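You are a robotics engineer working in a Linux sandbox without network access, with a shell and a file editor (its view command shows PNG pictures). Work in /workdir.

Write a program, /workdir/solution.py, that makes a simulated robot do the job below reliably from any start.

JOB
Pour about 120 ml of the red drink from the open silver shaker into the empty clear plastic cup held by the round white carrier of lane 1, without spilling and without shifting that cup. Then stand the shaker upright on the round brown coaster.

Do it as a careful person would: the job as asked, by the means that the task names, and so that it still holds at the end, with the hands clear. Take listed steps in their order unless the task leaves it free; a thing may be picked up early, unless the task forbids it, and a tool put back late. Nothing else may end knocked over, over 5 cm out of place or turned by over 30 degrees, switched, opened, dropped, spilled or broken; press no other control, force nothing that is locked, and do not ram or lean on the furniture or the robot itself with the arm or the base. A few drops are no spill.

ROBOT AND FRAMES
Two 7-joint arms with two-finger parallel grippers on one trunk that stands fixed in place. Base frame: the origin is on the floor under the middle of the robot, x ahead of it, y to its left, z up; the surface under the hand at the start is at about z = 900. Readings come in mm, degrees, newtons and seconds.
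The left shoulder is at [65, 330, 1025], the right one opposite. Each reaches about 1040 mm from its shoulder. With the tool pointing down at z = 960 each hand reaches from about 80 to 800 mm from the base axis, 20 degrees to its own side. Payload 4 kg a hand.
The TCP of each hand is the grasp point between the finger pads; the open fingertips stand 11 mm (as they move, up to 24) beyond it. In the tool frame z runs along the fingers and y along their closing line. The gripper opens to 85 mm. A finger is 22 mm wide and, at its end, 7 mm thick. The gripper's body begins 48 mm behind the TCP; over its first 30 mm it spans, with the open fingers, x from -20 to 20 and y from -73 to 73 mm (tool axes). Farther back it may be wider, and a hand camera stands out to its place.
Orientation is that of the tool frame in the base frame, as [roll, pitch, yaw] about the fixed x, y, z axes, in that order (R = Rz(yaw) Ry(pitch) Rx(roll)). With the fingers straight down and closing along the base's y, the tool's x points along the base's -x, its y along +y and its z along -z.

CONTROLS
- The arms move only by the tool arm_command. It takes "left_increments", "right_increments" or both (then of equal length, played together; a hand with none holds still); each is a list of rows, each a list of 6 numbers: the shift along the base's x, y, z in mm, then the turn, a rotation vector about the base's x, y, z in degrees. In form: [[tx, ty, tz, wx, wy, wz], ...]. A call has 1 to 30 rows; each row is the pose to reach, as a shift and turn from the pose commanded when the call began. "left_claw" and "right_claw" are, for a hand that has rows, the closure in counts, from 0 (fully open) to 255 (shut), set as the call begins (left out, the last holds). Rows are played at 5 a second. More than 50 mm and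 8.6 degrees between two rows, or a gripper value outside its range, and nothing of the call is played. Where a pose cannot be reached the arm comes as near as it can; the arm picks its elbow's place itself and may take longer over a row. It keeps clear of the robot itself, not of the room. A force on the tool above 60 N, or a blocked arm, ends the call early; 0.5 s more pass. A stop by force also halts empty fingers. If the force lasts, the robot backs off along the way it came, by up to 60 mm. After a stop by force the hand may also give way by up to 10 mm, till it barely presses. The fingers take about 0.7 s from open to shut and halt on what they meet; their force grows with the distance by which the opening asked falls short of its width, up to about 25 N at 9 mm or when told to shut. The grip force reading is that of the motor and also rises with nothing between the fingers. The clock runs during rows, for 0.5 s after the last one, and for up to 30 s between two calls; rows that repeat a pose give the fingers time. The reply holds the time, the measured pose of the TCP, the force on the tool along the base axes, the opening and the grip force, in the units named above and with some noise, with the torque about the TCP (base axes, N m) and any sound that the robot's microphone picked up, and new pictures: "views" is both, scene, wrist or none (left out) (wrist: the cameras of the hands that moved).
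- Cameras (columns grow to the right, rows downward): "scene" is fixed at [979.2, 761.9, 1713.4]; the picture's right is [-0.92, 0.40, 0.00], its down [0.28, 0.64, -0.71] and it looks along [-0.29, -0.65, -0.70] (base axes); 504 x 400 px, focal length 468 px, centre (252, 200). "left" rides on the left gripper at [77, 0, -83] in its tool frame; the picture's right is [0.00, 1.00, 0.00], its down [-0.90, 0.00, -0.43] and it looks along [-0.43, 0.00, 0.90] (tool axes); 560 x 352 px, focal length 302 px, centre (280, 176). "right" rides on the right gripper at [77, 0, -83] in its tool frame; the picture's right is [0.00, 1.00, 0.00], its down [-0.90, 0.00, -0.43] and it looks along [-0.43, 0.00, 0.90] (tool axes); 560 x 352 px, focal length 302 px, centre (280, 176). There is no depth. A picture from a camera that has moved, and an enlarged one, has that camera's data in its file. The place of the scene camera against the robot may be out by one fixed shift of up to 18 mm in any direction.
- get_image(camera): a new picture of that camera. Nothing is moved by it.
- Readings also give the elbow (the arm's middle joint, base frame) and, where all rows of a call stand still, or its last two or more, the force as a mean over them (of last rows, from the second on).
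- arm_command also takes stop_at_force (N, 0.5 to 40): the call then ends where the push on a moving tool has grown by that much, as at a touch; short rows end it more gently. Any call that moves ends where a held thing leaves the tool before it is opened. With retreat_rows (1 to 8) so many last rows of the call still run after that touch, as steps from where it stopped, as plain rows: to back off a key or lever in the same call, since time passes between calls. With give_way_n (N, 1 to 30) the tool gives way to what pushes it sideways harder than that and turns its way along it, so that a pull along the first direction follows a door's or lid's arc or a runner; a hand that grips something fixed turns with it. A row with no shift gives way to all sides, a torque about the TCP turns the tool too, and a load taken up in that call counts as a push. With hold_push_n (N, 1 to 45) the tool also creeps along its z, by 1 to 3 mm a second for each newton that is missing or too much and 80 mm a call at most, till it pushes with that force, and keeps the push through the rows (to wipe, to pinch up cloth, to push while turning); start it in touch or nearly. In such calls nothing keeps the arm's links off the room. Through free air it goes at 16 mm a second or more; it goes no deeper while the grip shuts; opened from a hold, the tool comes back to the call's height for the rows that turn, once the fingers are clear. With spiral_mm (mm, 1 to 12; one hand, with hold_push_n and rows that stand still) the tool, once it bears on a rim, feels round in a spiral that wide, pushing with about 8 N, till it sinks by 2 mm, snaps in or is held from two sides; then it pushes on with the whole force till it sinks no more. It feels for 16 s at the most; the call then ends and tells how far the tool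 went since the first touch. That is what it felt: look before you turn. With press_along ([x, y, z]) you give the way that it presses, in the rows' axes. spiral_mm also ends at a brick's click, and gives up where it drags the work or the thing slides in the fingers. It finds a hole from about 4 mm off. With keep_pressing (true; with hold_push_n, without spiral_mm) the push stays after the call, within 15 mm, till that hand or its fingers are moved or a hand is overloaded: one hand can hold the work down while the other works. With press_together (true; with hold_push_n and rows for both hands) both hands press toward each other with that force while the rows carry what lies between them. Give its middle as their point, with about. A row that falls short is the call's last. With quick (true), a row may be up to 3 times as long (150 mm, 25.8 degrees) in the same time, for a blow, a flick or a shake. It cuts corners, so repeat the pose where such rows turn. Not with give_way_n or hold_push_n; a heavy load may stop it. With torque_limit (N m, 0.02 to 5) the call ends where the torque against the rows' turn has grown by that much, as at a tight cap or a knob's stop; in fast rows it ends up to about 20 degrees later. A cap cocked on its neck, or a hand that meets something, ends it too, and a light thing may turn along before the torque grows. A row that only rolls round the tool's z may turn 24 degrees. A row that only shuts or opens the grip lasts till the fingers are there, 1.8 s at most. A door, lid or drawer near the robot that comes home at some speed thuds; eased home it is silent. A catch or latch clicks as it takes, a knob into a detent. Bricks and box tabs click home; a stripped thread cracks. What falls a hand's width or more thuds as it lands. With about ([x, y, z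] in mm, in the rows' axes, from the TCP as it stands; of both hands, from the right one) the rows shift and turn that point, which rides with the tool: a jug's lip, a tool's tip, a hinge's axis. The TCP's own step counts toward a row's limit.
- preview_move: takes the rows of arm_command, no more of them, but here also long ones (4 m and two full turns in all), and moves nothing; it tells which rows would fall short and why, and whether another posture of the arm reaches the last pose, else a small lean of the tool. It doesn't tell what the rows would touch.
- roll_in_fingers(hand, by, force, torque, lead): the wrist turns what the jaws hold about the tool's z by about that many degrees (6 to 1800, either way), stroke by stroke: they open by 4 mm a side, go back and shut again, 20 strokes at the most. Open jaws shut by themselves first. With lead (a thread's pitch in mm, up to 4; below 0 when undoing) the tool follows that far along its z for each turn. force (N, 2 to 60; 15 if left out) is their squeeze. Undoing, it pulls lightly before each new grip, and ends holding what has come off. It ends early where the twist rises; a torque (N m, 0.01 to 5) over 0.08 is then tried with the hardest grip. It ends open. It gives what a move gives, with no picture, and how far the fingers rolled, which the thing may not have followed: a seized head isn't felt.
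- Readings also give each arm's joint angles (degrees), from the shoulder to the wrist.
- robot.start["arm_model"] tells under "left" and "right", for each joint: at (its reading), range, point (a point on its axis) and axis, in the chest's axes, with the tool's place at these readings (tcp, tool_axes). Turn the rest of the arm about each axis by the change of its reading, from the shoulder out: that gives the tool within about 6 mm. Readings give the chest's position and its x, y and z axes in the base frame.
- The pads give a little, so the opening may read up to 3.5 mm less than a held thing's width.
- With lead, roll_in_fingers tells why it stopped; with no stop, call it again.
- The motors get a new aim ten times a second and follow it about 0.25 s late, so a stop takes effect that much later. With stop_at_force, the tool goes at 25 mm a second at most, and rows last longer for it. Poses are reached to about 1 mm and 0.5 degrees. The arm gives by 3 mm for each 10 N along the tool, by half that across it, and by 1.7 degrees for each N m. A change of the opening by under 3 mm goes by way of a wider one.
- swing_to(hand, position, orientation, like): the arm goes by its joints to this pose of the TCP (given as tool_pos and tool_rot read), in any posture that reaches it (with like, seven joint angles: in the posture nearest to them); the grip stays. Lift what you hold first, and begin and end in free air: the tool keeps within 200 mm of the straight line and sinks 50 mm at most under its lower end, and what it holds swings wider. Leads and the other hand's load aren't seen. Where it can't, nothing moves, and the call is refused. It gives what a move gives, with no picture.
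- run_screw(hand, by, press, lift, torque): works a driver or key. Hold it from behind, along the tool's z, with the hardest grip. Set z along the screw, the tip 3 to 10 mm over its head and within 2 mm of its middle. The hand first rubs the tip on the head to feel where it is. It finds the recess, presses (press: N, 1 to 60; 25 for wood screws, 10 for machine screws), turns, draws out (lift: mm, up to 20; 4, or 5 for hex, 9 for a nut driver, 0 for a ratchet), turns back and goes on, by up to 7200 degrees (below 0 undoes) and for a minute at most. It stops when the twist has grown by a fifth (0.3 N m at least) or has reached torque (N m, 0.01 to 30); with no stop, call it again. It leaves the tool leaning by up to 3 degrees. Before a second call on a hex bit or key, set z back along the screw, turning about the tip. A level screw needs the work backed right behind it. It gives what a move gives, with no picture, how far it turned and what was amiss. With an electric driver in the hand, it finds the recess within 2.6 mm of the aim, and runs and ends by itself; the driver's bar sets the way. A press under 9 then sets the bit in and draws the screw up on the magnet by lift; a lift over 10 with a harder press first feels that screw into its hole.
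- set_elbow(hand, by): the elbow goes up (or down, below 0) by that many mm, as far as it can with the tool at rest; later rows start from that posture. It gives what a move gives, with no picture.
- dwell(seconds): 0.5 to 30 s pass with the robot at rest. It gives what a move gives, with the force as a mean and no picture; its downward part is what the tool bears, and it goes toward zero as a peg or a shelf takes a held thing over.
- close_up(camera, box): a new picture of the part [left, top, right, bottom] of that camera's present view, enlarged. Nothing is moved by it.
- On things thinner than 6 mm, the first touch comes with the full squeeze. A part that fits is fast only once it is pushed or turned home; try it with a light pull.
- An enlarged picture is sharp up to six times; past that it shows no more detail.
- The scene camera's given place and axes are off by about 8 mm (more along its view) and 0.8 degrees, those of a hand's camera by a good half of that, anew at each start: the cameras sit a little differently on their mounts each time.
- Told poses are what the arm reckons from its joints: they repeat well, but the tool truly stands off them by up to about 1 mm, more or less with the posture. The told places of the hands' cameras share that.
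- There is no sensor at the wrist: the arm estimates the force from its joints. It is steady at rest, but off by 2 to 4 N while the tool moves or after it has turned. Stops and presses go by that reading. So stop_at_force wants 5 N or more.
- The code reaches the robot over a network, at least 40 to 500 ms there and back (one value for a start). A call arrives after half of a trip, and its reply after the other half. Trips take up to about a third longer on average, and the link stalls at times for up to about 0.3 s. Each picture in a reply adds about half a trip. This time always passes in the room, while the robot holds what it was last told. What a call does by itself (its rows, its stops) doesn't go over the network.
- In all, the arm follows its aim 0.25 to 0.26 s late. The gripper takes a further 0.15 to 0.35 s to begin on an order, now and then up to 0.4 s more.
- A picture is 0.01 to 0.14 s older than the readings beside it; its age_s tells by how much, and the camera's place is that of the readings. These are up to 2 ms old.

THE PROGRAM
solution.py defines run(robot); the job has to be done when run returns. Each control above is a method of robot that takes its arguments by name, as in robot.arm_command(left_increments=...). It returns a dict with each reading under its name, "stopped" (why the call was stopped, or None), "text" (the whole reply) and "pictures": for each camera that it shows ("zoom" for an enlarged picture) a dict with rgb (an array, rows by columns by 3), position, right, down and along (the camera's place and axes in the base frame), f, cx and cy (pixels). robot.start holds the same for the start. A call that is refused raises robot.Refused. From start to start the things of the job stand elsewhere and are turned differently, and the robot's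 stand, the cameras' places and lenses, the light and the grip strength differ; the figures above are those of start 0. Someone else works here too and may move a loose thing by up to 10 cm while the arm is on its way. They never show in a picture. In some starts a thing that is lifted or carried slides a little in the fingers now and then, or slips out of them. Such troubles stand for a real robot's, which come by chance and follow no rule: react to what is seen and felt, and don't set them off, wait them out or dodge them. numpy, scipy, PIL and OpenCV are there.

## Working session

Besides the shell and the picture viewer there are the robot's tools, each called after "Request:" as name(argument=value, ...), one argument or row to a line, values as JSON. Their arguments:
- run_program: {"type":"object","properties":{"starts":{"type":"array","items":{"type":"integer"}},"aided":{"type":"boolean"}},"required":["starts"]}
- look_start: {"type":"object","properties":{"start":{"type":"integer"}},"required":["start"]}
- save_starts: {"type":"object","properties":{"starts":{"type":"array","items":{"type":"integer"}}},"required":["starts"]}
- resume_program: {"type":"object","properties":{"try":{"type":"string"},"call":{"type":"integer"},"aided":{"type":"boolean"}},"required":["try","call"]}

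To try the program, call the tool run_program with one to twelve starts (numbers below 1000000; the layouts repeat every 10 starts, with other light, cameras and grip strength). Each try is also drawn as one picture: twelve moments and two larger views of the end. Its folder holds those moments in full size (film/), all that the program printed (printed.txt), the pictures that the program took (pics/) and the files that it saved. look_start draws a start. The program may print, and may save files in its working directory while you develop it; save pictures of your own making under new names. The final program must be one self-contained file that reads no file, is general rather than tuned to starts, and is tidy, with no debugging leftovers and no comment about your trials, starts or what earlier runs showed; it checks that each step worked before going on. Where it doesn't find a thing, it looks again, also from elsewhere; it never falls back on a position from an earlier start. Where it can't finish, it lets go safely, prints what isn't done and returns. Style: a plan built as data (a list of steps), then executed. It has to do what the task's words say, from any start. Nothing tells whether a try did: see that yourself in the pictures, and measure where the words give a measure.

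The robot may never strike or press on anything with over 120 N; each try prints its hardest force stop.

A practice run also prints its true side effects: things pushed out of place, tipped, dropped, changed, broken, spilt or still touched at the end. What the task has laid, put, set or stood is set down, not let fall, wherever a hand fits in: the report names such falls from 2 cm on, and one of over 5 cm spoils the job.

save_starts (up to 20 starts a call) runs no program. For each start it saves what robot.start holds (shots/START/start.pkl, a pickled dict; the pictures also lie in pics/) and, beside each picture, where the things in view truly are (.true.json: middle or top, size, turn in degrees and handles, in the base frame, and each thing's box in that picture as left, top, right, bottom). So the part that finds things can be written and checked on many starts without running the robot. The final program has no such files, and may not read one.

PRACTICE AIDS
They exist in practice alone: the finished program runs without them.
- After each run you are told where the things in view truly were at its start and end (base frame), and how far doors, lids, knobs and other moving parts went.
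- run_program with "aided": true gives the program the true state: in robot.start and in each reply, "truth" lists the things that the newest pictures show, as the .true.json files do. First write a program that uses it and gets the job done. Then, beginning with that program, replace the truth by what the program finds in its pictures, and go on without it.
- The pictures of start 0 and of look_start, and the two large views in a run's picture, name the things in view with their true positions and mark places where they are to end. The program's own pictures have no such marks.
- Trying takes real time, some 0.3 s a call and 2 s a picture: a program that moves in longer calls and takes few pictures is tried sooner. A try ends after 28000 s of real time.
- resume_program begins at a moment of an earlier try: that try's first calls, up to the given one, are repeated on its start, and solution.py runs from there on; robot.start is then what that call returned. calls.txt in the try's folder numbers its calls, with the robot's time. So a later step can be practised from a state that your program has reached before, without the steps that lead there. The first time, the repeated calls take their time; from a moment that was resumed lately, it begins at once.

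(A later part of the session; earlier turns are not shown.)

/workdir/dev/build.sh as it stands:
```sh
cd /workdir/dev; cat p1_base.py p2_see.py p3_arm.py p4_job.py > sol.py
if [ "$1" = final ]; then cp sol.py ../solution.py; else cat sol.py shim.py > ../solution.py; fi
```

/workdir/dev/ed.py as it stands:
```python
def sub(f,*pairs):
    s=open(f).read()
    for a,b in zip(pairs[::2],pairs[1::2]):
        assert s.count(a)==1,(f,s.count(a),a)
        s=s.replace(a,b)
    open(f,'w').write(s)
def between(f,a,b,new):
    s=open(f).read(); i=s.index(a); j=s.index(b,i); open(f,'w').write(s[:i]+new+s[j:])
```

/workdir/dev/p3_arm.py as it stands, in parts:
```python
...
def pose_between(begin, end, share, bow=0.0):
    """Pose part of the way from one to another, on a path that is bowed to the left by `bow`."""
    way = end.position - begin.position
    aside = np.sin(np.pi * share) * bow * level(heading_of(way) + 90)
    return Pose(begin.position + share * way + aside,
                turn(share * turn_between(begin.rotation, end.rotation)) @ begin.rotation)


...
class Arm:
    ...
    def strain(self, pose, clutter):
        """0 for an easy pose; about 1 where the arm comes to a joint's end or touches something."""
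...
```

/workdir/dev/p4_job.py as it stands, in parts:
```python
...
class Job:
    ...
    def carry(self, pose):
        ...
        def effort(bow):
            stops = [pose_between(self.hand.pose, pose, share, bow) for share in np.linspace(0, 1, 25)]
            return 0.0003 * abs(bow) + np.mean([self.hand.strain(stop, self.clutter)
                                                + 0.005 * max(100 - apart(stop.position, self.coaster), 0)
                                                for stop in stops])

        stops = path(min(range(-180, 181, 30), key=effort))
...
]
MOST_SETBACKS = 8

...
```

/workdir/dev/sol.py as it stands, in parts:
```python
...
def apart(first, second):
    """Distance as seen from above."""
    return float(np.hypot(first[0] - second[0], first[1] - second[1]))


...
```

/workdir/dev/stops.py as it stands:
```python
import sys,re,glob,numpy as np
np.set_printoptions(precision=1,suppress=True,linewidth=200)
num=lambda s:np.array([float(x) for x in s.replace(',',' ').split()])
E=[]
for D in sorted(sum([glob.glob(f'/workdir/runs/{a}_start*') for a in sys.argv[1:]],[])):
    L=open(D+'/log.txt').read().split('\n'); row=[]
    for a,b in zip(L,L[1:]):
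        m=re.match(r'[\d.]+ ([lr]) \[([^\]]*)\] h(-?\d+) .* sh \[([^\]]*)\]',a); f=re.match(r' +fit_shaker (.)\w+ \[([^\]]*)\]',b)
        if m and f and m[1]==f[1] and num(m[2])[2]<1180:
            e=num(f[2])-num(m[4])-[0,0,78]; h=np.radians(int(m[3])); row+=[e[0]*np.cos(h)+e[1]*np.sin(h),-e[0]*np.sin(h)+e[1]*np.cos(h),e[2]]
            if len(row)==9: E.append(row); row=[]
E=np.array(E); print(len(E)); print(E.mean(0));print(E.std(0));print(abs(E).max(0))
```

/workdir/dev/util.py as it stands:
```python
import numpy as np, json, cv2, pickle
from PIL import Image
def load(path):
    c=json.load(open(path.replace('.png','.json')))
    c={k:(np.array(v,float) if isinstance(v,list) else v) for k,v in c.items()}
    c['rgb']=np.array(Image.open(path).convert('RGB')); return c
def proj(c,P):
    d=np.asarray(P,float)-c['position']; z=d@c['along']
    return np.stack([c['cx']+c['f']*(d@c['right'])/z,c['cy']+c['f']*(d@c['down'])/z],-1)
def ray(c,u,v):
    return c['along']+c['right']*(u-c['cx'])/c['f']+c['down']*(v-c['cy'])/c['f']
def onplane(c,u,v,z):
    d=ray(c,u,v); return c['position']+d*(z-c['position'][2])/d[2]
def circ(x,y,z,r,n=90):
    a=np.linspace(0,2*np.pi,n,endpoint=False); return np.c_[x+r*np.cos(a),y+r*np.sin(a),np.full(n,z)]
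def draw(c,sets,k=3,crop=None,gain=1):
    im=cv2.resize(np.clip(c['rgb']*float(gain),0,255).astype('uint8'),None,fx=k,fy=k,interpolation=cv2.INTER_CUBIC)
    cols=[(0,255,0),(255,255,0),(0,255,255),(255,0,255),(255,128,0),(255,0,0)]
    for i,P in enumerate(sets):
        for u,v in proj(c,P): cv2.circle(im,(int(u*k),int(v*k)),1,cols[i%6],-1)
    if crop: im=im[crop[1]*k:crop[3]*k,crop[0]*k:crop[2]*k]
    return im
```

```bash
cd /workdir/runs && for d in 015_start100 015_start110 015_start120; do echo $d; n=$(grep -n "== stand it on" $d/log.txt | tail -1 | cut -d: -f1); sed -n "$n,\$p" $d/log.txt | cut -c1-150; done; cd ../dev; python3 stops.py 015 | head -20
```

```text
015_start100
== stand it on the coaster
132.7 r [ 770.6 -228.5 1145. ] h34 err [0.7 0.3 0.3] [ -11   31   -2   96   67  -46 -133] Fz -0.4 o 85.3  
138.0 r [ 646.9 -211.4 1163. ] h48 err [-0.3 -0.  -0.1] [-16  24   0 110  75 -68 -44] Fz -0.8 o 85.3  
139.8 l [924.9 136.4 990.8] h-6 err [ 0.1  0.2 -0.1] [ 18  57   4  76 -17 -32  10] Fz -3.6 o 72.1  
141.4 l [940.2 180.  990.7] h-5 err [0.  0.1 0.6] [ 13  57   2  74 -11 -31   7] Fz -1.9 o 72.1  
143.0 l [955.5 223.7 990.7] h-5 err [ 0.7 -0.2  0.2] [  8  58   0  72  -6 -30   5] Fz -2.8 o 72.1  
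145.4 l [970.8 267.3 990.7] h-4 err [ 0.2 -0.1  1.4] [  2  59  -2  69   0 -28   2] Fz -3.0 o 72.1  
149.6 l [970.8 267.3 990.7] h-4 err [0.6 0.2 0.5] [-23  84 -81  67 -18 -39  93] Fz -2.7 o 72.1  
152.1 l [995.  354.  990.7] h-4 err [0.2 0.3 1.1] [-28  84 -79  60 -21 -27  96] Fz -3.0 o 72.1  
154.7 l [1016.8  407.1  990.7] h-4 err [ 0.7 -0.1  0.4] [-29  84 -77  51 -27 -17 102] Fz -2.3 o 72.1  
155.9 l [1034.8  405.8  990.7] h-4 err [0.6 0.  0.3] [-26  83 -72  44 -32 -13 103] Fz -2.9 o 72.1  
157.8 l [1048.8  350.2  990.7] h-4 err [ 0.7 -0.1  0.3] [-19  84 -71  41 -32 -15 101] Fz -2.9 o 72.1  
160.3 l [1060.5  260.9  990.7] h-4 err [ 0.3 -0.4  0.1] [-10  84 -71  35 -32 -20 100] Fz -3.4 o 72.1  
    fit_coaster right [1064.6  256.3  906. ] 0.79
163.4 l [1060.5  260.9  969.7] h-4 err [ 0.3 -0.2  2.1] [-10  86 -72  35 -27 -20  97] Fz -0.1 o 72.1  
164.8 l [1060.5  260.9  969.7] h-4 err [ 0.5 -0.   0.5] [-10  86 -72  35 -27 -20  97] Fz 0.6 o 85.3  
167.5 l [ 955.8  268.4 1004.7] h-4 err [0.5 0.3 0.7] [-25  81 -78  71 -19 -40  89] Fz 0.0 o 85.3  
169.7 l [ 955.8  268.4 1169.7] h-4 err [ 0.3 -0.8  1. ] [-22  64 -77  62 -48 -35 107] Fz 0.5 o 85.3  
== check that it stands
    fit_shaker right [1056.5  254.5 1066. ] 0.81
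    fit_coaster right [1064.4  256.1  906. ] 0.76
015_start110
== stand it on the coaster
127.8 r [ 769.2 -228.2 1145. ] h34 err [-0.1  0.1  1. ] [ -10   30   -2   97   67  -46 -133] Fz -2.9 o 85.2  
133.9 r [ 645.8 -210.4 1163. ] h48 err [-0.1  0.2  0.5] [-16  24   0 110  75 -68 -44] Fz 0.0 o 85.2  
135.6 l [924.4 135.5 988. ] h-6 err [0.3 0.1 0.2] [ 18  57   4  76 -17 -33  10] Fz -2.6 o 72.0  
137.3 l [940.2 179.2 988. ] h-5 err [ 0.3  1.  -0.1] [ 13  57   2  74 -11 -32   7] Fz -3.3 o 72.0  
138.9 l [955.9 223.  988. ] h-5 err [0.8 0.3 0.3] [  8  58   0  72  -6 -30   5] Fz -2.2 o 72.0  
140.6 l [971.7 266.7 988. ] h-4 err [ 0.1 -0.2  0. ] [  3  60  -2  69   0 -29   2] Fz -3.6 o 72.0  
144.6 l [971.7 266.7 988. ] h-4 err [ 0.4 -0.1 -0.1] [-23  84 -78  67 -16 -38  89] Fz -3.6 o 72.0  
147.1 l [995.8 353.4 988. ] h-4 err [0.1 0.7 0.2] [-28  84 -77  60 -18 -26  92] Fz -2.2 o 72.0  
149.1 l [1017.5  406.5  988. ] h-4 err [0.  0.8 0.4] [-29  83 -73  51 -22 -16  94] Fz -3.3 o 72.0  
150.2 l [1035.4  405.3  988. ] h-4 err [ 0.6 -0.3  0.3] [-25  83 -70  44 -26 -12  94] Fz -5.1 o 72.0  
152.0 l [1049.6  349.7  988. ] h-4 err [0.7 0.2 0.3] [-19  83 -69  41 -28 -15  95] Fz -3.9 o 72.0  
154.5 l [1061.5  260.5  988. ] h-4 err [ 0.3 -0.2  0.4] [ -9  84 -68  35 -31 -19  96] Fz -4.8 o 72.0  
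    fit_coaster right [1061.9  256.1  906. ] 0.76
157.9 l [1061.5  260.5  967. ] h-4 err [0.6 0.5 3.4] [ -9  86 -69  35 -26 -19  93] Fz 2.1 o 72.0 stopped in row 9 (left hand): the force on the tool c
159.4 l [1062.1  261.   970.4] h-4 err [ 0.   0.  -0.1] [ -9  86 -69  35 -26 -19  93] Fz 1.5 o 85.2  
162.0 l [ 957.4  268.5 1005.4] h-4 err [-0.3 -0.5  0.4] [-24  79 -74  71 -18 -39  84] Fz 0.1 o 85.2  
164.1 l [ 957.4  268.5 1170.4] h-4 err [ 0.4 -0.7  0.5] [-22  62 -71  62 -49 -32 102] Fz -0.7 o 85.2  
== check that it stands
    fit_shaker right [1057.9  255.6 1065.5] 0.82
    fit_coaster right [1061.5  256.1  906. ] 0.76
015_start120
== stand it on the coaster
279.4 r [ 772.7 -227.4 1145. ] h35 err [-0.2  0.2 -0.2] [ -10   31   -2   96   68  -47 -134] Fz -0.6 o 85.1  
285.1 r [ 646.6 -211.1 1163. ] h48 err [-0.1 -0.4  0.2] [-17  24  -1 110  75 -68 -44] Fz -0.8 o 85.1  
287.4 l [923.3 132.  980. ] h-6 err [-0.4  0.2 -0.5] [ 19  58   5  76 -18 -34   8] Fz -1.8 o 69.5  
289.4 l [938.7 176.4 980. ] h-5 err [-0.1  0.  -0.6] [ 14  58   4  75 -12 -33   5] Fz -2.5 o 69.5  
291.6 l [954.1 220.8 980. ] h-5 err [-0.3  0.7 -1. ] [  9  59   2  73  -6 -32   3] Fz -2.2 o 69.5  
293.7 l [969.5 265.2 980. ] h-4 err [ 0.1  0.3 -0.1] [  4  60   0  70   0 -30   0] Fz -1.7 o 69.5  
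298.2 l [969.5 265.2 980. ] h-4 err [ 0.3  0.8 -0.9] [-23  85 -80  68 -15 -40  90] Fz -1.9 o 69.5  
301.0 l [981.3 176.  980. ] h-4 err [ 0.6 -0.7 -1. ] [-12  86 -79  61 -16 -43  90] Fz -2.1 o 68.8  
303.2 l [995.5 120.4 980. ] h-4 err [-0.  -0.5 -0.8] [ -4  86 -79  52 -18 -42  92] Fz -1.2 o 68.8  
304.7 l [1013.5  119.2  980. ] h-4 err [ 0.1  0.1 -0.9] [ -2  86 -78  45 -20 -38  93] Fz -1.6 o 68.8  
306.9 l [1035.2  172.3  980. ] h-4 err [ 0.2  0.4 -0.9] [ -5  87 -78  42 -21 -32  96] Fz -1.4 o 68.8  
310.4 l [1059.3  259.   980. ] h-4 err [ 0.2 -0.6 -5.4] [-10  87 -76  36 -28 -21 102] Fz -2.1 o 68.8  
    fit_coaster right [1069.3  262.6  906. ] 0.61
315.2 l [1059.3  259.   952.5] h-4 err [ 0.2 -0.1  6.7] [-10  89 -77  36 -21 -21  97] Fz 3.5 o 68.8  
318.9 l [1059.3  259.   952.5] h-4 err [ 0.7 -0.2  3.4] [-10  89 -77  36 -22 -21  97] Fz 2.4 o 85.1  
321.9 l [954.5 266.2 987.5] h-4 err [ 0.4  1.3 -0.2] [-25  84 -80  72 -15 -42  90] Fz 0.7 o 85.1  
324.2 l [ 954.5  266.2 1152.5] h-4 err [ 0.1 -0.6 -0.2] [-23  67 -80  64 -43 -37 106] Fz 2.1 o 85.1  
== check that it stands
    fit_shaker right [1058.7  256.7 1068.7] 0.75
    fit_coaster right [1070.   262.7  906. ] 0.62
0
nan
nan/workdir/dev/stops.py:12: RuntimeWarning: Mean of empty slice.
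  E=np.array(E); print(len(E)); print(E.mean(0));print(E.std(0));print(abs(E).max(0))
numpy/_core/_methods.py:144: RuntimeWarning: invalid value encountered in scalar divide
  ret = ret.dtype.type(ret / rcount)
numpy/_core/_methods.py:222: RuntimeWarning: Degrees of freedom <= 0 for slice
  ret = _var(a, axis=axis, dtype=dtype, out=out, ddof=ddof,
numpy/_core/_methods.py:180: RuntimeWarning: invalid value encountered in divide
  arrmean = um.true_divide(arrmean, div, out=arrmean,
numpy/_core/_methods.py:214: RuntimeWarning: invalid value encountered in scalar divide
  ret = ret.dtype.type(ret / rcount)
Traceback (most recent call last):
  File "/workdir/dev/stops.py", line 12, in <module>
    E=np.array(E); print(len(E)); print(E.mean(0));print(E.std(0));print(abs(E).max(0))
                                                                         ~~~~~~~~~~^^^
ValueError: zero-size array to reduction operation maximum which has no identity
```

View /workdir/runs/015_start110/film.png

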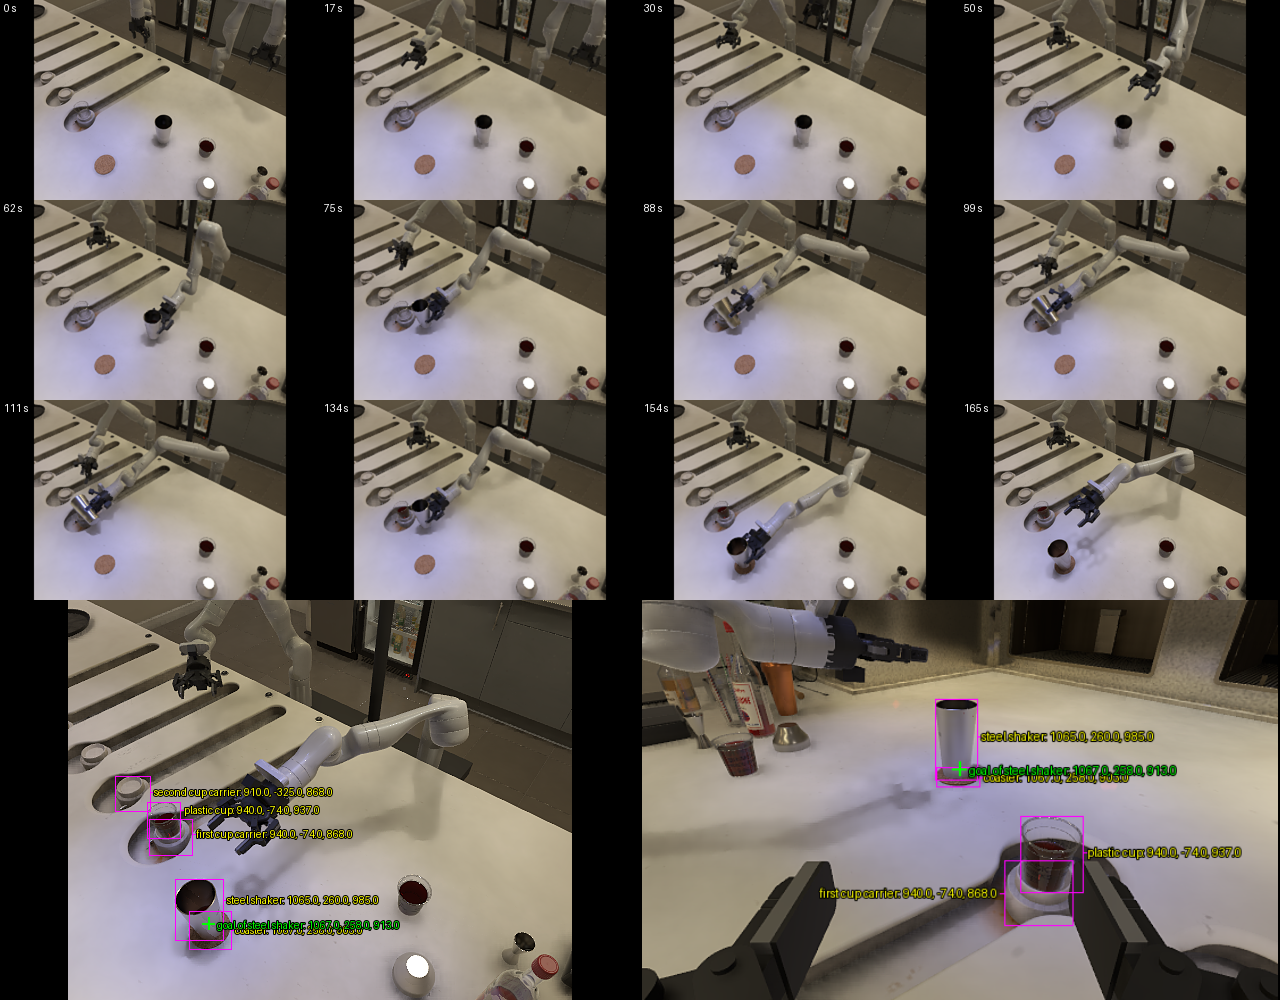

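```bash
cd /workdir/dev && python3 - <<'E'
from ed import *
sub('p4_job.py',
'''            stops = [pose_between(self.hand.pose, pose, share, bow) for share in np.linspace(0, 1, 25)]
            return 0.0003 * abs(bow) + np.mean([self.hand.strain(stop, self.clutter)
                                                + 0.005 * max(100 - apart(stop.position, self.coaster), 0)
''','''            stops = [pose_between(self.hand.pose, pose, share, bow) for share in np.linspace(0, 1, 25)]
            berth = min(100, *(apart(end.position, self.coaster) for end in (self.hand.pose, pose)))
            return 0.0003 * abs(bow) + np.mean([self.hand.strain(stop, self.clutter)
                                                + 0.005 * max(berth - apart(stop.position, self.coaster), 0)
''','MOST_SETBACKS = 8','MOST_SETBACKS = 12')
E
sh build.sh; cat summ.py
```

```text
import sys,re,glob
for D in sorted(glob.glob(f'/workdir/runs/{sys.argv[1]}_start*'),key=lambda d:int(d.split('start')[-1])):
    L=open(D+'/log.txt').read().split('\n'); print('#',D.split('/')[-1])
    print('  seen',*[k[4:7]+':'+','.join(l.split()[-1].lstrip('0') for l in L if l.strip().startswith(k)) for k in ('fit_cup','fit_shaker','fit_coaster')])
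    H=[l for l in L if 'held' in l]
    if H:
        print('  held min',min(float(l.split('tilt')[0].split()[-1]) for l in H),' pour',*['%s:%d'%(l.split()[-3],float(l.split()[-1])) for l in H if float(l.split()[-1])>60])
    last=None;ev=[];step=''
    for l in L:
        if l.startswith('=='): step=l.split()[1]
        if l.startswith('!!'): ev.append(l)
        m=re.match(r'([\d.]+) [lr] .* o ([\d.]+) ',l)
        if m:
            o=float(m[2])
            if o>84: continue
            t=re.search(r'tilt (\d+) inhand (.*)',l)
            if o<84 and (last is None or abs(o-last)>.9): ev.append(f"{step} {m[1]}s o{o}"+(f" t{t[1]} {' '.join(t[2].split())}" if t else ''))
            if last is None or abs(o-last)>.9: last=o
    print('  grip',' | '.join(ev))
```

Request:
run_program(
  starts=[130,131,132,133,134,135,136,137,138,139,147,148],
)

```text
start 130: the program ran to its end; ended at 208 s after 133 calls; force stops 0; side effects: none; picture: runs/016_start130/film.png
truly, at the start (base frame, mm): steel shaker middle [775.0, 391.0, 979.0], turned -124.0 degrees; plastic cup middle [940.0, -74.0, 937.0], turned -28.0 degrees; coaster middle [1067.0, 258.0, 903.0], turned -115.0 degrees; first lane key middle [245.0, -68.0, 904.0], slid to -0.0 (shut 0.0, open 3.0); second lane key middle [245.0, -337.0, 904.0], slid to -0.0 (shut 0.0, open 3.0)
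truly, at the end (base frame, mm): steel shaker middle [1061.0, 251.0, 985.0], turned -133.0 degrees; plastic cup middle [940.0, -74.0, 937.0], turned -28.0 degrees; coaster middle [1067.0, 258.0, 903.0], turned -115.0 degrees; second cup carrier middle [910.0, -325.0, 868.0], slid to 0.0 (shut 0.0, open 609.0); first cup carrier middle [940.0, -74.0, 868.0], slid to 0.0 (shut 0.0, open 641.0)
truly, parts that move: first lane key slides from 0 (shut) to 3 (open) mm: -0 at the start, -0 to -0 on the way, -0 at the end; second lane key slides from 0 (shut) to 3 (open) mm: -0 at the start, -0 to -0 on the way, -0 at the end; second cup carrier slides from 0 (shut) to 609 (open) mm: 0 at the start, 0 to 0 on the way, 0 at the end; first cup carrier slides from 0 (shut) to 641 (open) mm: 0 at the start, 0 to 0 on the way, 0 at the end; third cup carrier slides from 0 (shut) to 591 (open) mm: 0 at the start, 0 to 0 on the way, 0 at the end
Could not bring it to the cup: the shaker has slid down in the fingers
The cup holds about 121 ml.
The shaker stands on the coaster.

start 131: the program ran to its end; ended at 208 s after 131 calls; force stops 0; side effects: none; picture: runs/016_start131/film.png
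truly, at the start (base frame, mm): steel shaker middle [587.0, 188.0, 979.0], turned -83.0 degrees; plastic cup middle [940.0, -124.0, 937.0], turned -28.0 degrees; coaster middle [730.0, 179.0, 903.0], turned 34.0 degrees; first lane key middle [245.0, -118.0, 904.0], slid to -0.0 (shut 0.0, open 3.0); second lane key middle [245.0, -387.0, 904.0], slid to -0.0 (shut 0.0, open 3.0); cup of red drink middle [525.0, 457.0, 941.0], turned -70.0 degrees
truly, at the end (base frame, mm): steel shaker middle [728.0, 176.0, 985.0], turned -91.0 degrees; plastic cup middle [940.0, -124.0, 937.0], turned -28.0 degrees; coaster middle [730.0, 179.0, 903.0], turned 34.0 degrees; cup of red drink middle [525.0, 457.0, 941.0], turned -70.0 degrees
truly, parts that move: first lane key slides from 0 (shut) to 3 (open) mm: -0 at the start, -0 to -0 on the way, -0 at the end; second lane key slides from 0 (shut) to 3 (open) mm: -0 at the start, -0 to -0 on the way, -0 at the end; second cup carrier slides from 0 (shut) to 609 (open) mm: 0 at the start, 0 to 0 on the way, 0 at the end; first cup carrier slides from 0 (shut) to 641 (open) mm: 0 at the start, 0 to 0 on the way, 0 at the end
The cup holds about 119 ml.
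The shaker stands on the coaster.

start 132: the program ran to its end; ended at 255 s after 169 calls; force stops 0; side effects: none; picture: runs/016_start132/film.png
truly, at the start (base frame, mm): steel shaker middle [697.0, 113.0, 979.0], turned -160.0 degrees; plastic cup middle [940.0, -124.0, 937.0], turned -28.0 degrees; coaster middle [874.0, 91.0, 903.0], turned -144.0 degrees; first lane key middle [245.0, -118.0, 904.0], slid to -0.0 (shut 0.0, open 3.0); second lane key middle [245.0, -387.0, 904.0], slid to -0.0 (shut 0.0, open 3.0); cup of red drink middle [525.0, 442.0, 941.0], turned -70.0 degrees
truly, at the end (base frame, mm): steel shaker middle [876.0, 89.0, 985.0], turned -153.0 degrees; plastic cup middle [940.0, -124.0, 937.0], turned -28.0 degrees; coaster middle [874.0, 91.0, 903.0], turned -144.0 degrees; first cup carrier middle [940.0, -124.0, 868.0], slid to 0.0 (shut 0.0, open 641.0); cup of red drink middle [525.0, 442.0, 941.0], turned -70.0 degrees
truly, parts that move: first lane key slides from 0 (shut) to 3 (open) mm: -0 at the start, -0 to -0 on the way, -0 at the end; second lane key slides from 0 (shut) to 3 (open) mm: -0 at the start, -0 to -0 on the way, -0 at the end; second cup carrier slides from 0 (shut) to 609 (open) mm: 0 at the start, 0 to 0 on the way, 0 at the end; first cup carrier slides from 0 (shut) to 641 (open) mm: 0 at the start, 0 to 0 on the way, 0 at the end; third cup carrier slides from 0 (shut) to 591 (open) mm: 0 at the start, 0 to 0 on the way, 0 at the end
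Could not bring it to the cup: the shaker has slid down in the fingers
The cup holds about 122 ml.
The shaker stands on the coaster.

start 133: the program ran to its end; ended at 214 s after 120 calls; force stops 0; side effects: none; picture: runs/016_start133/film.png
truly, at the start (base frame, mm): steel shaker middle [492.0, 303.0, 979.0], turned 156.0 degrees; plastic cup middle [940.0, -124.0, 937.0], turned -28.0 degrees; coaster middle [739.0, 269.0, 903.0], turned 178.0 degrees; first lane key middle [245.0, -118.0, 904.0], slid to -0.0 (shut 0.0, open 3.0)
truly, at the end (base frame, mm): steel shaker middle [739.0, 266.0, 985.0], turned 142.0 degrees; plastic cup middle [940.0, -124.0, 937.0], turned -28.0 degrees; coaster middle [739.0, 269.0, 903.0], turned 178.0 degrees; cup of red drink middle [525.0, 697.0, 941.0], turned -70.0 degrees
truly, parts that move: first lane key slides from 0 (shut) to 3 (open) mm: -0 at the start, -0 to -0 on the way, -0 at the end; second cup carrier slides from 0 (shut) to 609 (open) mm: 0 at the start, 0 to 0 on the way, 0 at the end; first cup carrier slides from 0 (shut) to 641 (open) mm: 0 at the start, 0 to 0 on the way, 0 at the end; third cup carrier slides from 0 (shut) to 591 (open) mm: 0 at the start, 0 to 0 on the way, 0 at the end
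The cup holds about 123 ml.
The shaker stands on the coaster.

start 134: the program ran to its end; ended at 200 s after 117 calls; force stops 0; side effects: none; picture: runs/016_start134/film.png
truly, at the start (base frame, mm): steel shaker middle [581.0, 158.0, 979.0], turned -19.0 degrees; plastic cup middle [940.0, -124.0, 937.0], turned -28.0 degrees; coaster middle [718.0, 84.0, 903.0], turned -66.0 degrees; first lane key middle [245.0, -118.0, 904.0], slid to -0.0 (shut 0.0, open 3.0); cup of red drink middle [525.0, 463.0, 941.0], turned -70.0 degrees; second lane key middle [245.0, -387.0, 904.0], slid to -0.0 (shut 0.0, open 3.0)
truly, at the end (base frame, mm): steel shaker middle [719.0, 84.0, 985.0], turned -21.0 degrees; plastic cup middle [940.0, -124.0, 937.0], turned -28.0 degrees; coaster middle [718.0, 84.0, 903.0], turned -66.0 degrees; cup of red drink middle [525.0, 463.0, 941.0], turned -70.0 degrees
truly, parts that move: first lane key slides from 0 (shut) to 3 (open) mm: -0 at the start, -0 to -0 on the way, -0 at the end; second lane key slides from 0 (shut) to 3 (open) mm: -0 at the start, -0 to -0 on the way, -0 at the end; second cup carrier slides from 0 (shut) to 609 (open) mm: 0 at the start, 0 to 0 on the way, 0 at the end; first cup carrier slides from 0 (shut) to 641 (open) mm: 0 at the start, 0 to 0 on the way, 0 at the end; third cup carrier slides from 0 (shut) to 591 (open) mm: 0 at the start, 0 to 0 on the way, 0 at the end
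The cup holds about 119 ml.
The shaker stands on the coaster.

start 135: the program ran to its end; ended at 216 s after 122 calls; force stops 0; side effects: none; picture: runs/016_start135/film.png
truly, at the start (base frame, mm): steel shaker middle [625.0, 271.0, 979.0], turned 84.0 degrees; plastic cup middle [940.0, -124.0, 937.0], turned -28.0 degrees; coaster middle [425.0, 222.0, 903.0], turned -67.0 degrees; first lane key middle [245.0, -118.0, 904.0], slid to -0.0 (shut 0.0, open 3.0); cup of red drink middle [409.0, 555.0, 941.0], turned -70.0 degrees; second lane key middle [245.0, -387.0, 904.0], slid to -0.0 (shut 0.0, open 3.0)
truly, at the end (base frame, mm): steel shaker middle [425.0, 224.0, 985.0], turned 113.0 degrees; plastic cup middle [940.0, -124.0, 937.0], turned -28.0 degrees; coaster middle [425.0, 222.0, 903.0], turned -67.0 degrees; cup of red drink middle [409.0, 555.0, 941.0], turned -70.0 degrees; first lane key middle [245.0, -118.0, 904.0], slid to -0.0 (shut 0.0, open 3.0)
truly, parts that move: first lane key slides from 0 (shut) to 3 (open) mm: -0 at the start, -0 to -0 on the way, -0 at the end; second lane key slides from 0 (shut) to 3 (open) mm: -0 at the start, -0 to -0 on the way, -0 at the end; second cup carrier slides from 0 (shut) to 609 (open) mm: 0 at the start, 0 to 0 on the way, 0 at the end; first cup carrier slides from 0 (shut) to 641 (open) mm: 0 at the start, 0 to 0 on the way, 0 at the end; third cup carrier slides from 0 (shut) to 591 (open) mm: 0 at the start, 0 to 0 on the way, 0 at the end
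The cup holds about 121 ml.
The shaker stands on the coaster.

start 136: the program ran to its end; ended at 609 s after 295 calls; force stops 0; side effects: none; picture: runs/016_start136/film.png
truly, at the start (base frame, mm): steel shaker middle [612.0, 184.0, 979.0], turned -5.0 degrees; plastic cup middle [940.0, -74.0, 937.0], turned -28.0 degrees; coaster middle [813.0, 157.0, 903.0], turned -19.0 degrees; first lane key middle [245.0, -68.0, 904.0], slid to -0.0 (shut 0.0, open 3.0); second lane key middle [245.0, -337.0, 904.0], slid to -0.0 (shut 0.0, open 3.0); cup of red drink middle [525.0, 533.0, 941.0], turned -70.0 degrees
truly, at the end (base frame, mm): steel shaker middle [813.0, 157.0, 985.0], turned -19.0 degrees; plastic cup middle [940.0, -74.0, 937.0], turned -28.0 degrees; coaster middle [813.0, 157.0, 903.0], turned -19.0 degrees; first cup carrier middle [940.0, -74.0, 868.0], slid to 0.0 (shut 0.0, open 641.0)
truly, parts that move: first lane key slides from 0 (shut) to 3 (open) mm: -0 at the start, -0 to -0 on the way, -0 at the end; second lane key slides from 0 (shut) to 3 (open) mm: -0 at the start, -0 to -0 on the way, -0 at the end; second cup carrier slides from 0 (shut) to 609 (open) mm: 0 at the start, 0 to 0 on the way, 0 at the end; first cup carrier slides from 0 (shut) to 641 (open) mm: 0 at the start, 0 to 0 on the way, 0 at the end; third cup carrier slides from 0 (shut) to 591 (open) mm: 0 at the start, 0 to 0 on the way, 0 at the end
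Could not bring it to the cup: the shaker has slid down in the fingers
Could not stand the shaker down: the shaker has slid down in the fingers
Could not take the shaker: the shaker has slid down in the fingers
Could not bring it to the cup: the shaker has slid down in the fingers
Could not pour: the shaker has slid too far in the fingers
Could not bring it to the cup: the shaker has slid down in the fingers
The cup holds about 122 ml.
The shaker stands on the coaster.

start 137: the program ran to its end; ended at 270 s after 141 calls; force stops 0; side effects: none; picture: runs/016_start137/film.png
truly, at the start (base frame, mm): steel shaker middle [573.0, 375.0, 979.0], turned -81.0 degrees; plastic cup middle [940.0, -124.0, 937.0], turned -28.0 degrees; coaster middle [888.0, 223.0, 903.0], turned -69.0 degrees; first lane key middle [245.0, -118.0, 904.0], slid to -0.0 (shut 0.0, open 3.0)
truly, at the end (base frame, mm): steel shaker middle [894.0, 222.0, 985.0], turned -110.0 degrees; plastic cup middle [940.0, -124.0, 937.0], turned -28.0 degrees; coaster middle [888.0, 223.0, 903.0], turned -69.0 degrees; cup of red drink middle [696.0, 555.0, 941.0], turned -70.0 degrees; first cup carrier middle [940.0, -124.0, 868.0], slid to 0.0 (shut 0.0, open 641.0)
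truly, parts that move: first lane key slides from 0 (shut) to 3 (open) mm: -0 at the start, -0 to -0 on the way, -0 at the end; second cup carrier slides from 0 (shut) to 609 (open) mm: 0 at the start, 0 to 0 on the way, 0 at the end; first cup carrier slides from 0 (shut) to 641 (open) mm: 0 at the start, 0 to 0 on the way, 0 at the end; third cup carrier slides from 0 (shut) to 591 (open) mm: 0 at the start, 0 to 0 on the way, 0 at the end
The cup holds about 122 ml.
The shaker stands on the coaster.

start 138: the program ran to its end; ended at 238 s after 141 calls; force stops 0; side effects: none; picture: runs/016_start138/film.png
truly, at the start (base frame, mm): steel shaker middle [689.0, 297.0, 979.0], turned 176.0 degrees; plastic cup middle [990.0, -74.0, 937.0], turned -28.0 degrees; coaster middle [819.0, 362.0, 903.0], turned 135.0 degrees; first lane key middle [295.0, -68.0, 904.0], slid to -0.0 (shut 0.0, open 3.0); second lane key middle [295.0, -337.0, 904.0], slid to -0.0 (shut 0.0, open 3.0)
truly, at the end (base frame, mm): steel shaker middle [821.0, 363.0, 985.0], turned 170.0 degrees; plastic cup middle [990.0, -74.0, 937.0], turned -28.0 degrees; coaster middle [820.0, 362.0, 903.0], turned 135.0 degrees; first lane key middle [295.0, -68.0, 904.0], slid to -0.0 (shut 0.0, open 3.0); cup of red drink middle [575.0, 674.0, 941.0], turned -70.0 degrees; second lane key middle [295.0, -337.0, 904.0], slid to -0.0 (shut 0.0, open 3.0)
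truly, parts that move: first lane key slides from 0 (shut) to 3 (open) mm: -0 at the start, -0 to -0 on the way, -0 at the end; second lane key slides from 0 (shut) to 3 (open) mm: -0 at the start, -0 to -0 on the way, -0 at the end; second cup carrier slides from 0 (shut) to 609 (open) mm: 0 at the start, 0 to 0 on the way, 0 at the end; first cup carrier slides from 0 (shut) to 641 (open) mm: 0 at the start, 0 to 0 on the way, 0 at the end; third cup carrier slides from 0 (shut) to 591 (open) mm: 0 at the start, 0 to 0 on the way, 0 at the end
The cup holds about 123 ml.
The shaker stands on the coaster.

start 139: the program ran to its end; ended at 217 s after 125 calls; force stops 0; side effects: none; picture: runs/016_start139/film.png
truly, at the start (base frame, mm): steel shaker middle [576.0, 326.0, 979.0], turned -145.0 degrees; plastic cup middle [990.0, -124.0, 937.0], turned -28.0 degrees; coaster middle [760.0, 135.0, 903.0], turned 43.0 degrees; first lane key middle [295.0, -118.0, 904.0], slid to -0.0 (shut 0.0, open 3.0); cup of red drink middle [538.0, 555.0, 941.0], turned -70.0 degrees
truly, at the end (base frame, mm): steel shaker middle [760.0, 135.0, 985.0], turned -172.0 degrees; plastic cup middle [990.0, -124.0, 937.0], turned -28.0 degrees; coaster middle [760.0, 135.0, 903.0], turned 43.0 degrees; cup of red drink middle [538.0, 555.0, 941.0], turned -70.0 degrees
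truly, parts that move: first lane key slides from 0 (shut) to 3 (open) mm: -0 at the start, -0 to -0 on the way, -0 at the end; second cup carrier slides from 0 (shut) to 609 (open) mm: 0 at the start, 0 to 0 on the way, 0 at the end; first cup carrier slides from 0 (shut) to 641 (open) mm: 0 at the start, 0 to 0 on the way, 0 at the end; third cup carrier slides from 0 (shut) to 591 (open) mm: 0 at the start, 0 to 0 on the way, 0 at the end
The cup holds about 124 ml.
The shaker stands on the coaster.

start 147: the program ran to its end; ended at 251 s after 141 calls; force stops 0; side effects: none; picture: runs/016_start147/film.png
truly, at the start (base frame, mm): steel shaker middle [573.0, 375.0, 979.0], turned -81.0 degrees; plastic cup middle [940.0, -124.0, 937.0], turned -28.0 degrees; coaster middle [888.0, 223.0, 903.0], turned -69.0 degrees; first lane key middle [245.0, -118.0, 904.0], slid to -0.0 (shut 0.0, open 3.0)
truly, at the end (base frame, mm): steel shaker middle [892.0, 222.0, 985.0], turned -109.0 degrees; plastic cup middle [940.0, -124.0, 937.0], turned -28.0 degrees; coaster middle [888.0, 223.0, 903.0], turned -69.0 degrees; cup of red drink middle [696.0, 555.0, 941.0], turned -70.0 degrees; first cup carrier middle [940.0, -124.0, 868.0], slid to 0.0 (shut 0.0, open 641.0)
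truly, parts that move: first lane key slides from 0 (shut) to 3 (open) mm: -0 at the start, -0 to -0 on the way, -0 at the end; second cup carrier slides from 0 (shut) to 609 (open) mm: 0 at the start, 0 to 0 on the way, 0 at the end; first cup carrier slides from 0 (shut) to 641 (open) mm: 0 at the start, 0 to 0 on the way, 0 at the end; third cup carrier slides from 0 (shut) to 591 (open) mm: 0 at the start, 0 to 0 on the way, 0 at the end
The cup holds about 124 ml.
The shaker stands on the coaster.

start 148: the program ran to its end; ended at 256 s after 150 calls; force stops 0; side effects: none; picture: runs/016_start148/film.png
truly, at the start (base frame, mm): steel shaker middle [689.0, 297.0, 979.0], turned 176.0 degrees; plastic cup middle [990.0, -74.0, 937.0], turned -28.0 degrees; coaster middle [819.0, 362.0, 903.0], turned 135.0 degrees; first lane key middle [295.0, -68.0, 904.0], slid to -0.0 (shut 0.0, open 3.0); second lane key middle [295.0, -337.0, 904.0], slid to -0.0 (shut 0.0, open 3.0)
truly, at the end (base frame, mm): steel shaker middle [824.0, 363.0, 985.0], turned 169.0 degrees; plastic cup middle [990.0, -74.0, 937.0], turned -28.0 degrees; coaster middle [819.0, 362.0, 903.0], turned 135.0 degrees; first lane key middle [295.0, -68.0, 904.0], slid to -0.0 (shut 0.0, open 3.0); second lane key middle [295.0, -337.0, 904.0], slid to -0.0 (shut 0.0, open 3.0); cup of red drink middle [575.0, 674.0, 941.0], turned -70.0 degrees
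truly, parts that move: first lane key slides from 0 (shut) to 3 (open) mm: -0 at the start, -0 to -0 on the way, -0 at the end; second lane key slides from 0 (shut) to 3 (open) mm: -0 at the start, -0 to -0 on the way, -0 at the end; second cup carrier slides from 0 (shut) to 609 (open) mm: 0 at the start, 0 to 0 on the way, 0 at the end; first cup carrier slides from 0 (shut) to 641 (open) mm: 0 at the start, 0 to 0 on the way, 0 at the end; third cup carrier slides from 0 (shut) to 591 (open) mm: 0 at the start, 0 to 0 on the way, 0 at the end
The cup holds about 119 ml.
The shaker stands on the coaster.
```

```bash
cd /workdir/dev && python3 summ.py 016 | cut -c1-330; python3 walls.py ../pics/a18.png ../runs/016_*; for d in ../runs/016_* ../runs/014_* ../runs/015_*; do echo -n "$(basename $d) "; grep -E "fit_shaker (left|right) \[" $d/log.txt | head -4 | sed 's/.*\[\(.*\)\].*/\1/' | awk '{printf "(%d,%d) ",$1,$2}'; echo; done
```

```text
# 016_start130
  seen cup:.64,.01,.58,.78 sha:.14,.99,1.0,.81,.71,.12,.97,1.0,.79,.68,.81 coa:1.0,1.0,1.0,1.0,.76,.75
  held min 0.75  pour 70.8:64 71.8:71 72.8:78 73.8:101 73.9:113 44.0:121
  grip take 63.2s o72.0 | bring 70.8s o75.2 | !! Trouble('the shaker has slid down in the fingers') | take 114.5s o72.0
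# 016_start131
  seen cup:.6,.06,.19,.44,.18,.19,.15,.79 sha:1.0,1.0,.81,.78,.9 coa:.71,.82,.56,.71
  held min 0.85  pour 71.0:72 71.1:83 71.8:96 71.9:100 72.2:108 72.3:107 72.6:114 44.0:118
  grip take 75.1s o70.8
# 016_start132
  seen cup:.6,.07,.46,.85 sha:1.0,1.0,.92,.82,1.0,1.0,.94,.86,.94 coa:1.0,.64,.56,1.0,.67,.58,.74
  held min 0.81  pour 58.2:72 70.6:67 71.6:83 71.7:93 72.0:104 72.1:106 72.3:117 44.0:121
  grip take 67.3s o72.8 | bring 74.0s o77.2 | !! Trouble('the shaker has slid down in the fingers') | take 137.4s o72.0 | bring 141.9s o70.5 | bring 161.2s o69.2
# 016_start133
  seen cup:.6,.46,.18,.18,.79 sha:1.0,1.0,.86,.82,1.0 coa:1.0,.72,.51,.71
  held min 0.88  pour 72.0:90 72.1:91 73.0:108 73.1:116 44.0:122
  grip take 76.1s o71.5
# 016_start134
  seen cup:.58,.51,.17,.83 sha:.94,1.0,.83,.82,1.0 coa:.9,1.0,.58,.72
  held min 0.92  pour 71.0:74 71.9:83 72.6:96 72.8:111 44.0:118
  grip take 71.5s o71.6
# 016_start135
  seen cup:.6,.11,.53,.15,.03,.19,.79 sha:1.0,1.0,.97,.96,1.0 coa:1.0,.85,.58,.68
  held min 0.83  pour 70.0:66 71.0:80 71.6:88 72.3:98 72.5:110 72.6:112 44.0:121
  grip take 61.2s o72.3
# 016_start136
  seen cup:.64,.54,.15,.15,.85,.83 sha:1.0,1.0,.86,.74,.97,1.0,.9,.83,.96,1.0,.86,.85,1.0,1.0,.93,.72,1.0,1.0,.96,.82,1.0,1.0,.9,.75,.99 coa:1.0,1.0,1.0,1.0,1.0,1.0,.75,1.0,1.0,1.0,1.0,1.0,.61,.74
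  held min 0.85  pour 70.0:61 71.0:80 71.3:89 71.9:97 72.2:104 72.3:110 72.4:114 44.0:121
  grip take 75.1s o71.6 | bring 82.3s o75.6 | !! Trouble('the shaker has slid down in the fingers') | bring 93.3s o79.1 | take 159.4s o71.3 | take 161.4s o75.3 | !! Trouble('the shaker has slid down in the fingers') | take 219.4s o70.7 | bring 224.9s o75.6 | !! Trouble('the shaker has slid down in the fingers') | take 285.1s o71
# 016_start137
  seen cup:.61,.08,.44,.11,.12,.12,.83 sha:1.0,.99,.94,.88,1.0,.92,.78,.88 coa:.51,1.0,.57,.67,.74
  held min 0.83  pour 70.0:67 71.0:81 71.6:90 72.2:104 72.3:109 72.4:115 44.0:121
  grip take 79.8s o72.4 | bring 87.1s o71.2 | bring 90.7s o70.0 | stand 190.1s o68.8 | stand 245.6s o72.8 | stand 257.1s o71.2
# 016_start138
  seen cup:.65,.08,.58,.24,.17,.82 sha:.88,1.0,.94,.93,.96,.79,.62,.9 coa:.92,1.0,.78,.76
  held min 0.85  pour 70.0:63 71.5:92 71.6:93 72.3:102 72.4:110 72.5:115 44.0:122
  grip take 72.8s o71.6 | stand 216.8s o72.8
# 016_start139
  seen cup:.65,.07,.38,.61,.21,.07,.1,.82 sha:1.0,1.0,.92,.83,.97 coa:1.0,.85,.56,.72
  held min 0.85  pour 72.0:90 72.1:96 72.6:104 72.7:104 73.1:117 44.0:124
  grip take 73.4s o72.8 | bring 86.3s o71.2 | pour 175.6s o69.5 | stand 196.3s o68.4
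# 016_start147
  seen cup:.6,.47,.15,.79 sha:1.0,1.0,.93,.89,.99,.92,.68,.67 coa:.04,1.0,.46,.61,.65
  held min 0.85  pour 71.0:80 71.1:83 72.1:90 72.7:105 72.8:118 44.0:123
  grip take 73.2s o72.4 | stand 229.4s o71.2
# 016_start148
  seen cup:.65,.08,.07,.12,.6,.18,.15,.08,.88 sha:1.0,1.0,.9,.78,.99,.69,.72,.74 coa:1.0,.99,.68,.64
  held min 0.86  pour 71.2:79 71.3:88 71.8:98 72.0:107 72.1:111 44.0:118
  grip take 80.3s o71.6 | stand 234.8s o72.8
016_start130 (774,389) (774,388) (771,389) (773,388) 
016_start131 (588,187) (588,188) (586,185) (587,186) 
016_start132 (697,113) (699,115) (697,113) (696,113) 
016_start133 (492,300) (493,306) (492,303) (492,302) 
016_start134 (580,156) (582,157) (580,156) (580,157) 
016_start135 (624,269) (627,270) (626,268) (626,269) 
016_start136 (610,184) (612,184) (611,183) (610,183) 
016_start137 (574,374) (574,379) (573,375) (572,375) 
016_start138 (688,297) (688,298) (687,296) (688,296) 
016_start139 (577,325) (577,326) (576,324) (576,324) 
016_start147 (574,373) (571,376) (571,373) (572,373) 
016_start148 (689,296) (689,298) (687,295) (687,295) 
014_start100 (775,391) (776,389) (772,392) (773,391) 
014_start101 (587,187) (588,189) (586,186) (587,186) 
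014_start102 (694,113) (696,113) (695,112) (695,113) 
014_start103 (492,301) (493,304) (491,302) (491,302) 
014_start104 (581,156) (582,157) (580,156) (579,156) 
014_start105 (624,271) (625,270) (623,269) (623,269) 
014_start106 (613,182) (612,184) (611,183) (611,183) 
014_start107 (574,373) (574,375) (573,373) (572,373) 
014_start108 (688,297) (688,300) (686,297) (687,297) 
014_start109 (576,323) (576,326) (575,325) (575,325) 
015_start100 (775,390) (776,391) (772,391) (773,391) 
015_start109 (576,323) (576,327) (575,325) (575,325) 
015_start110 (774,392) (774,392) (773,392) (773,392) 
015_start120 (776,391) (775,391) (773,390) (773,390) 
```

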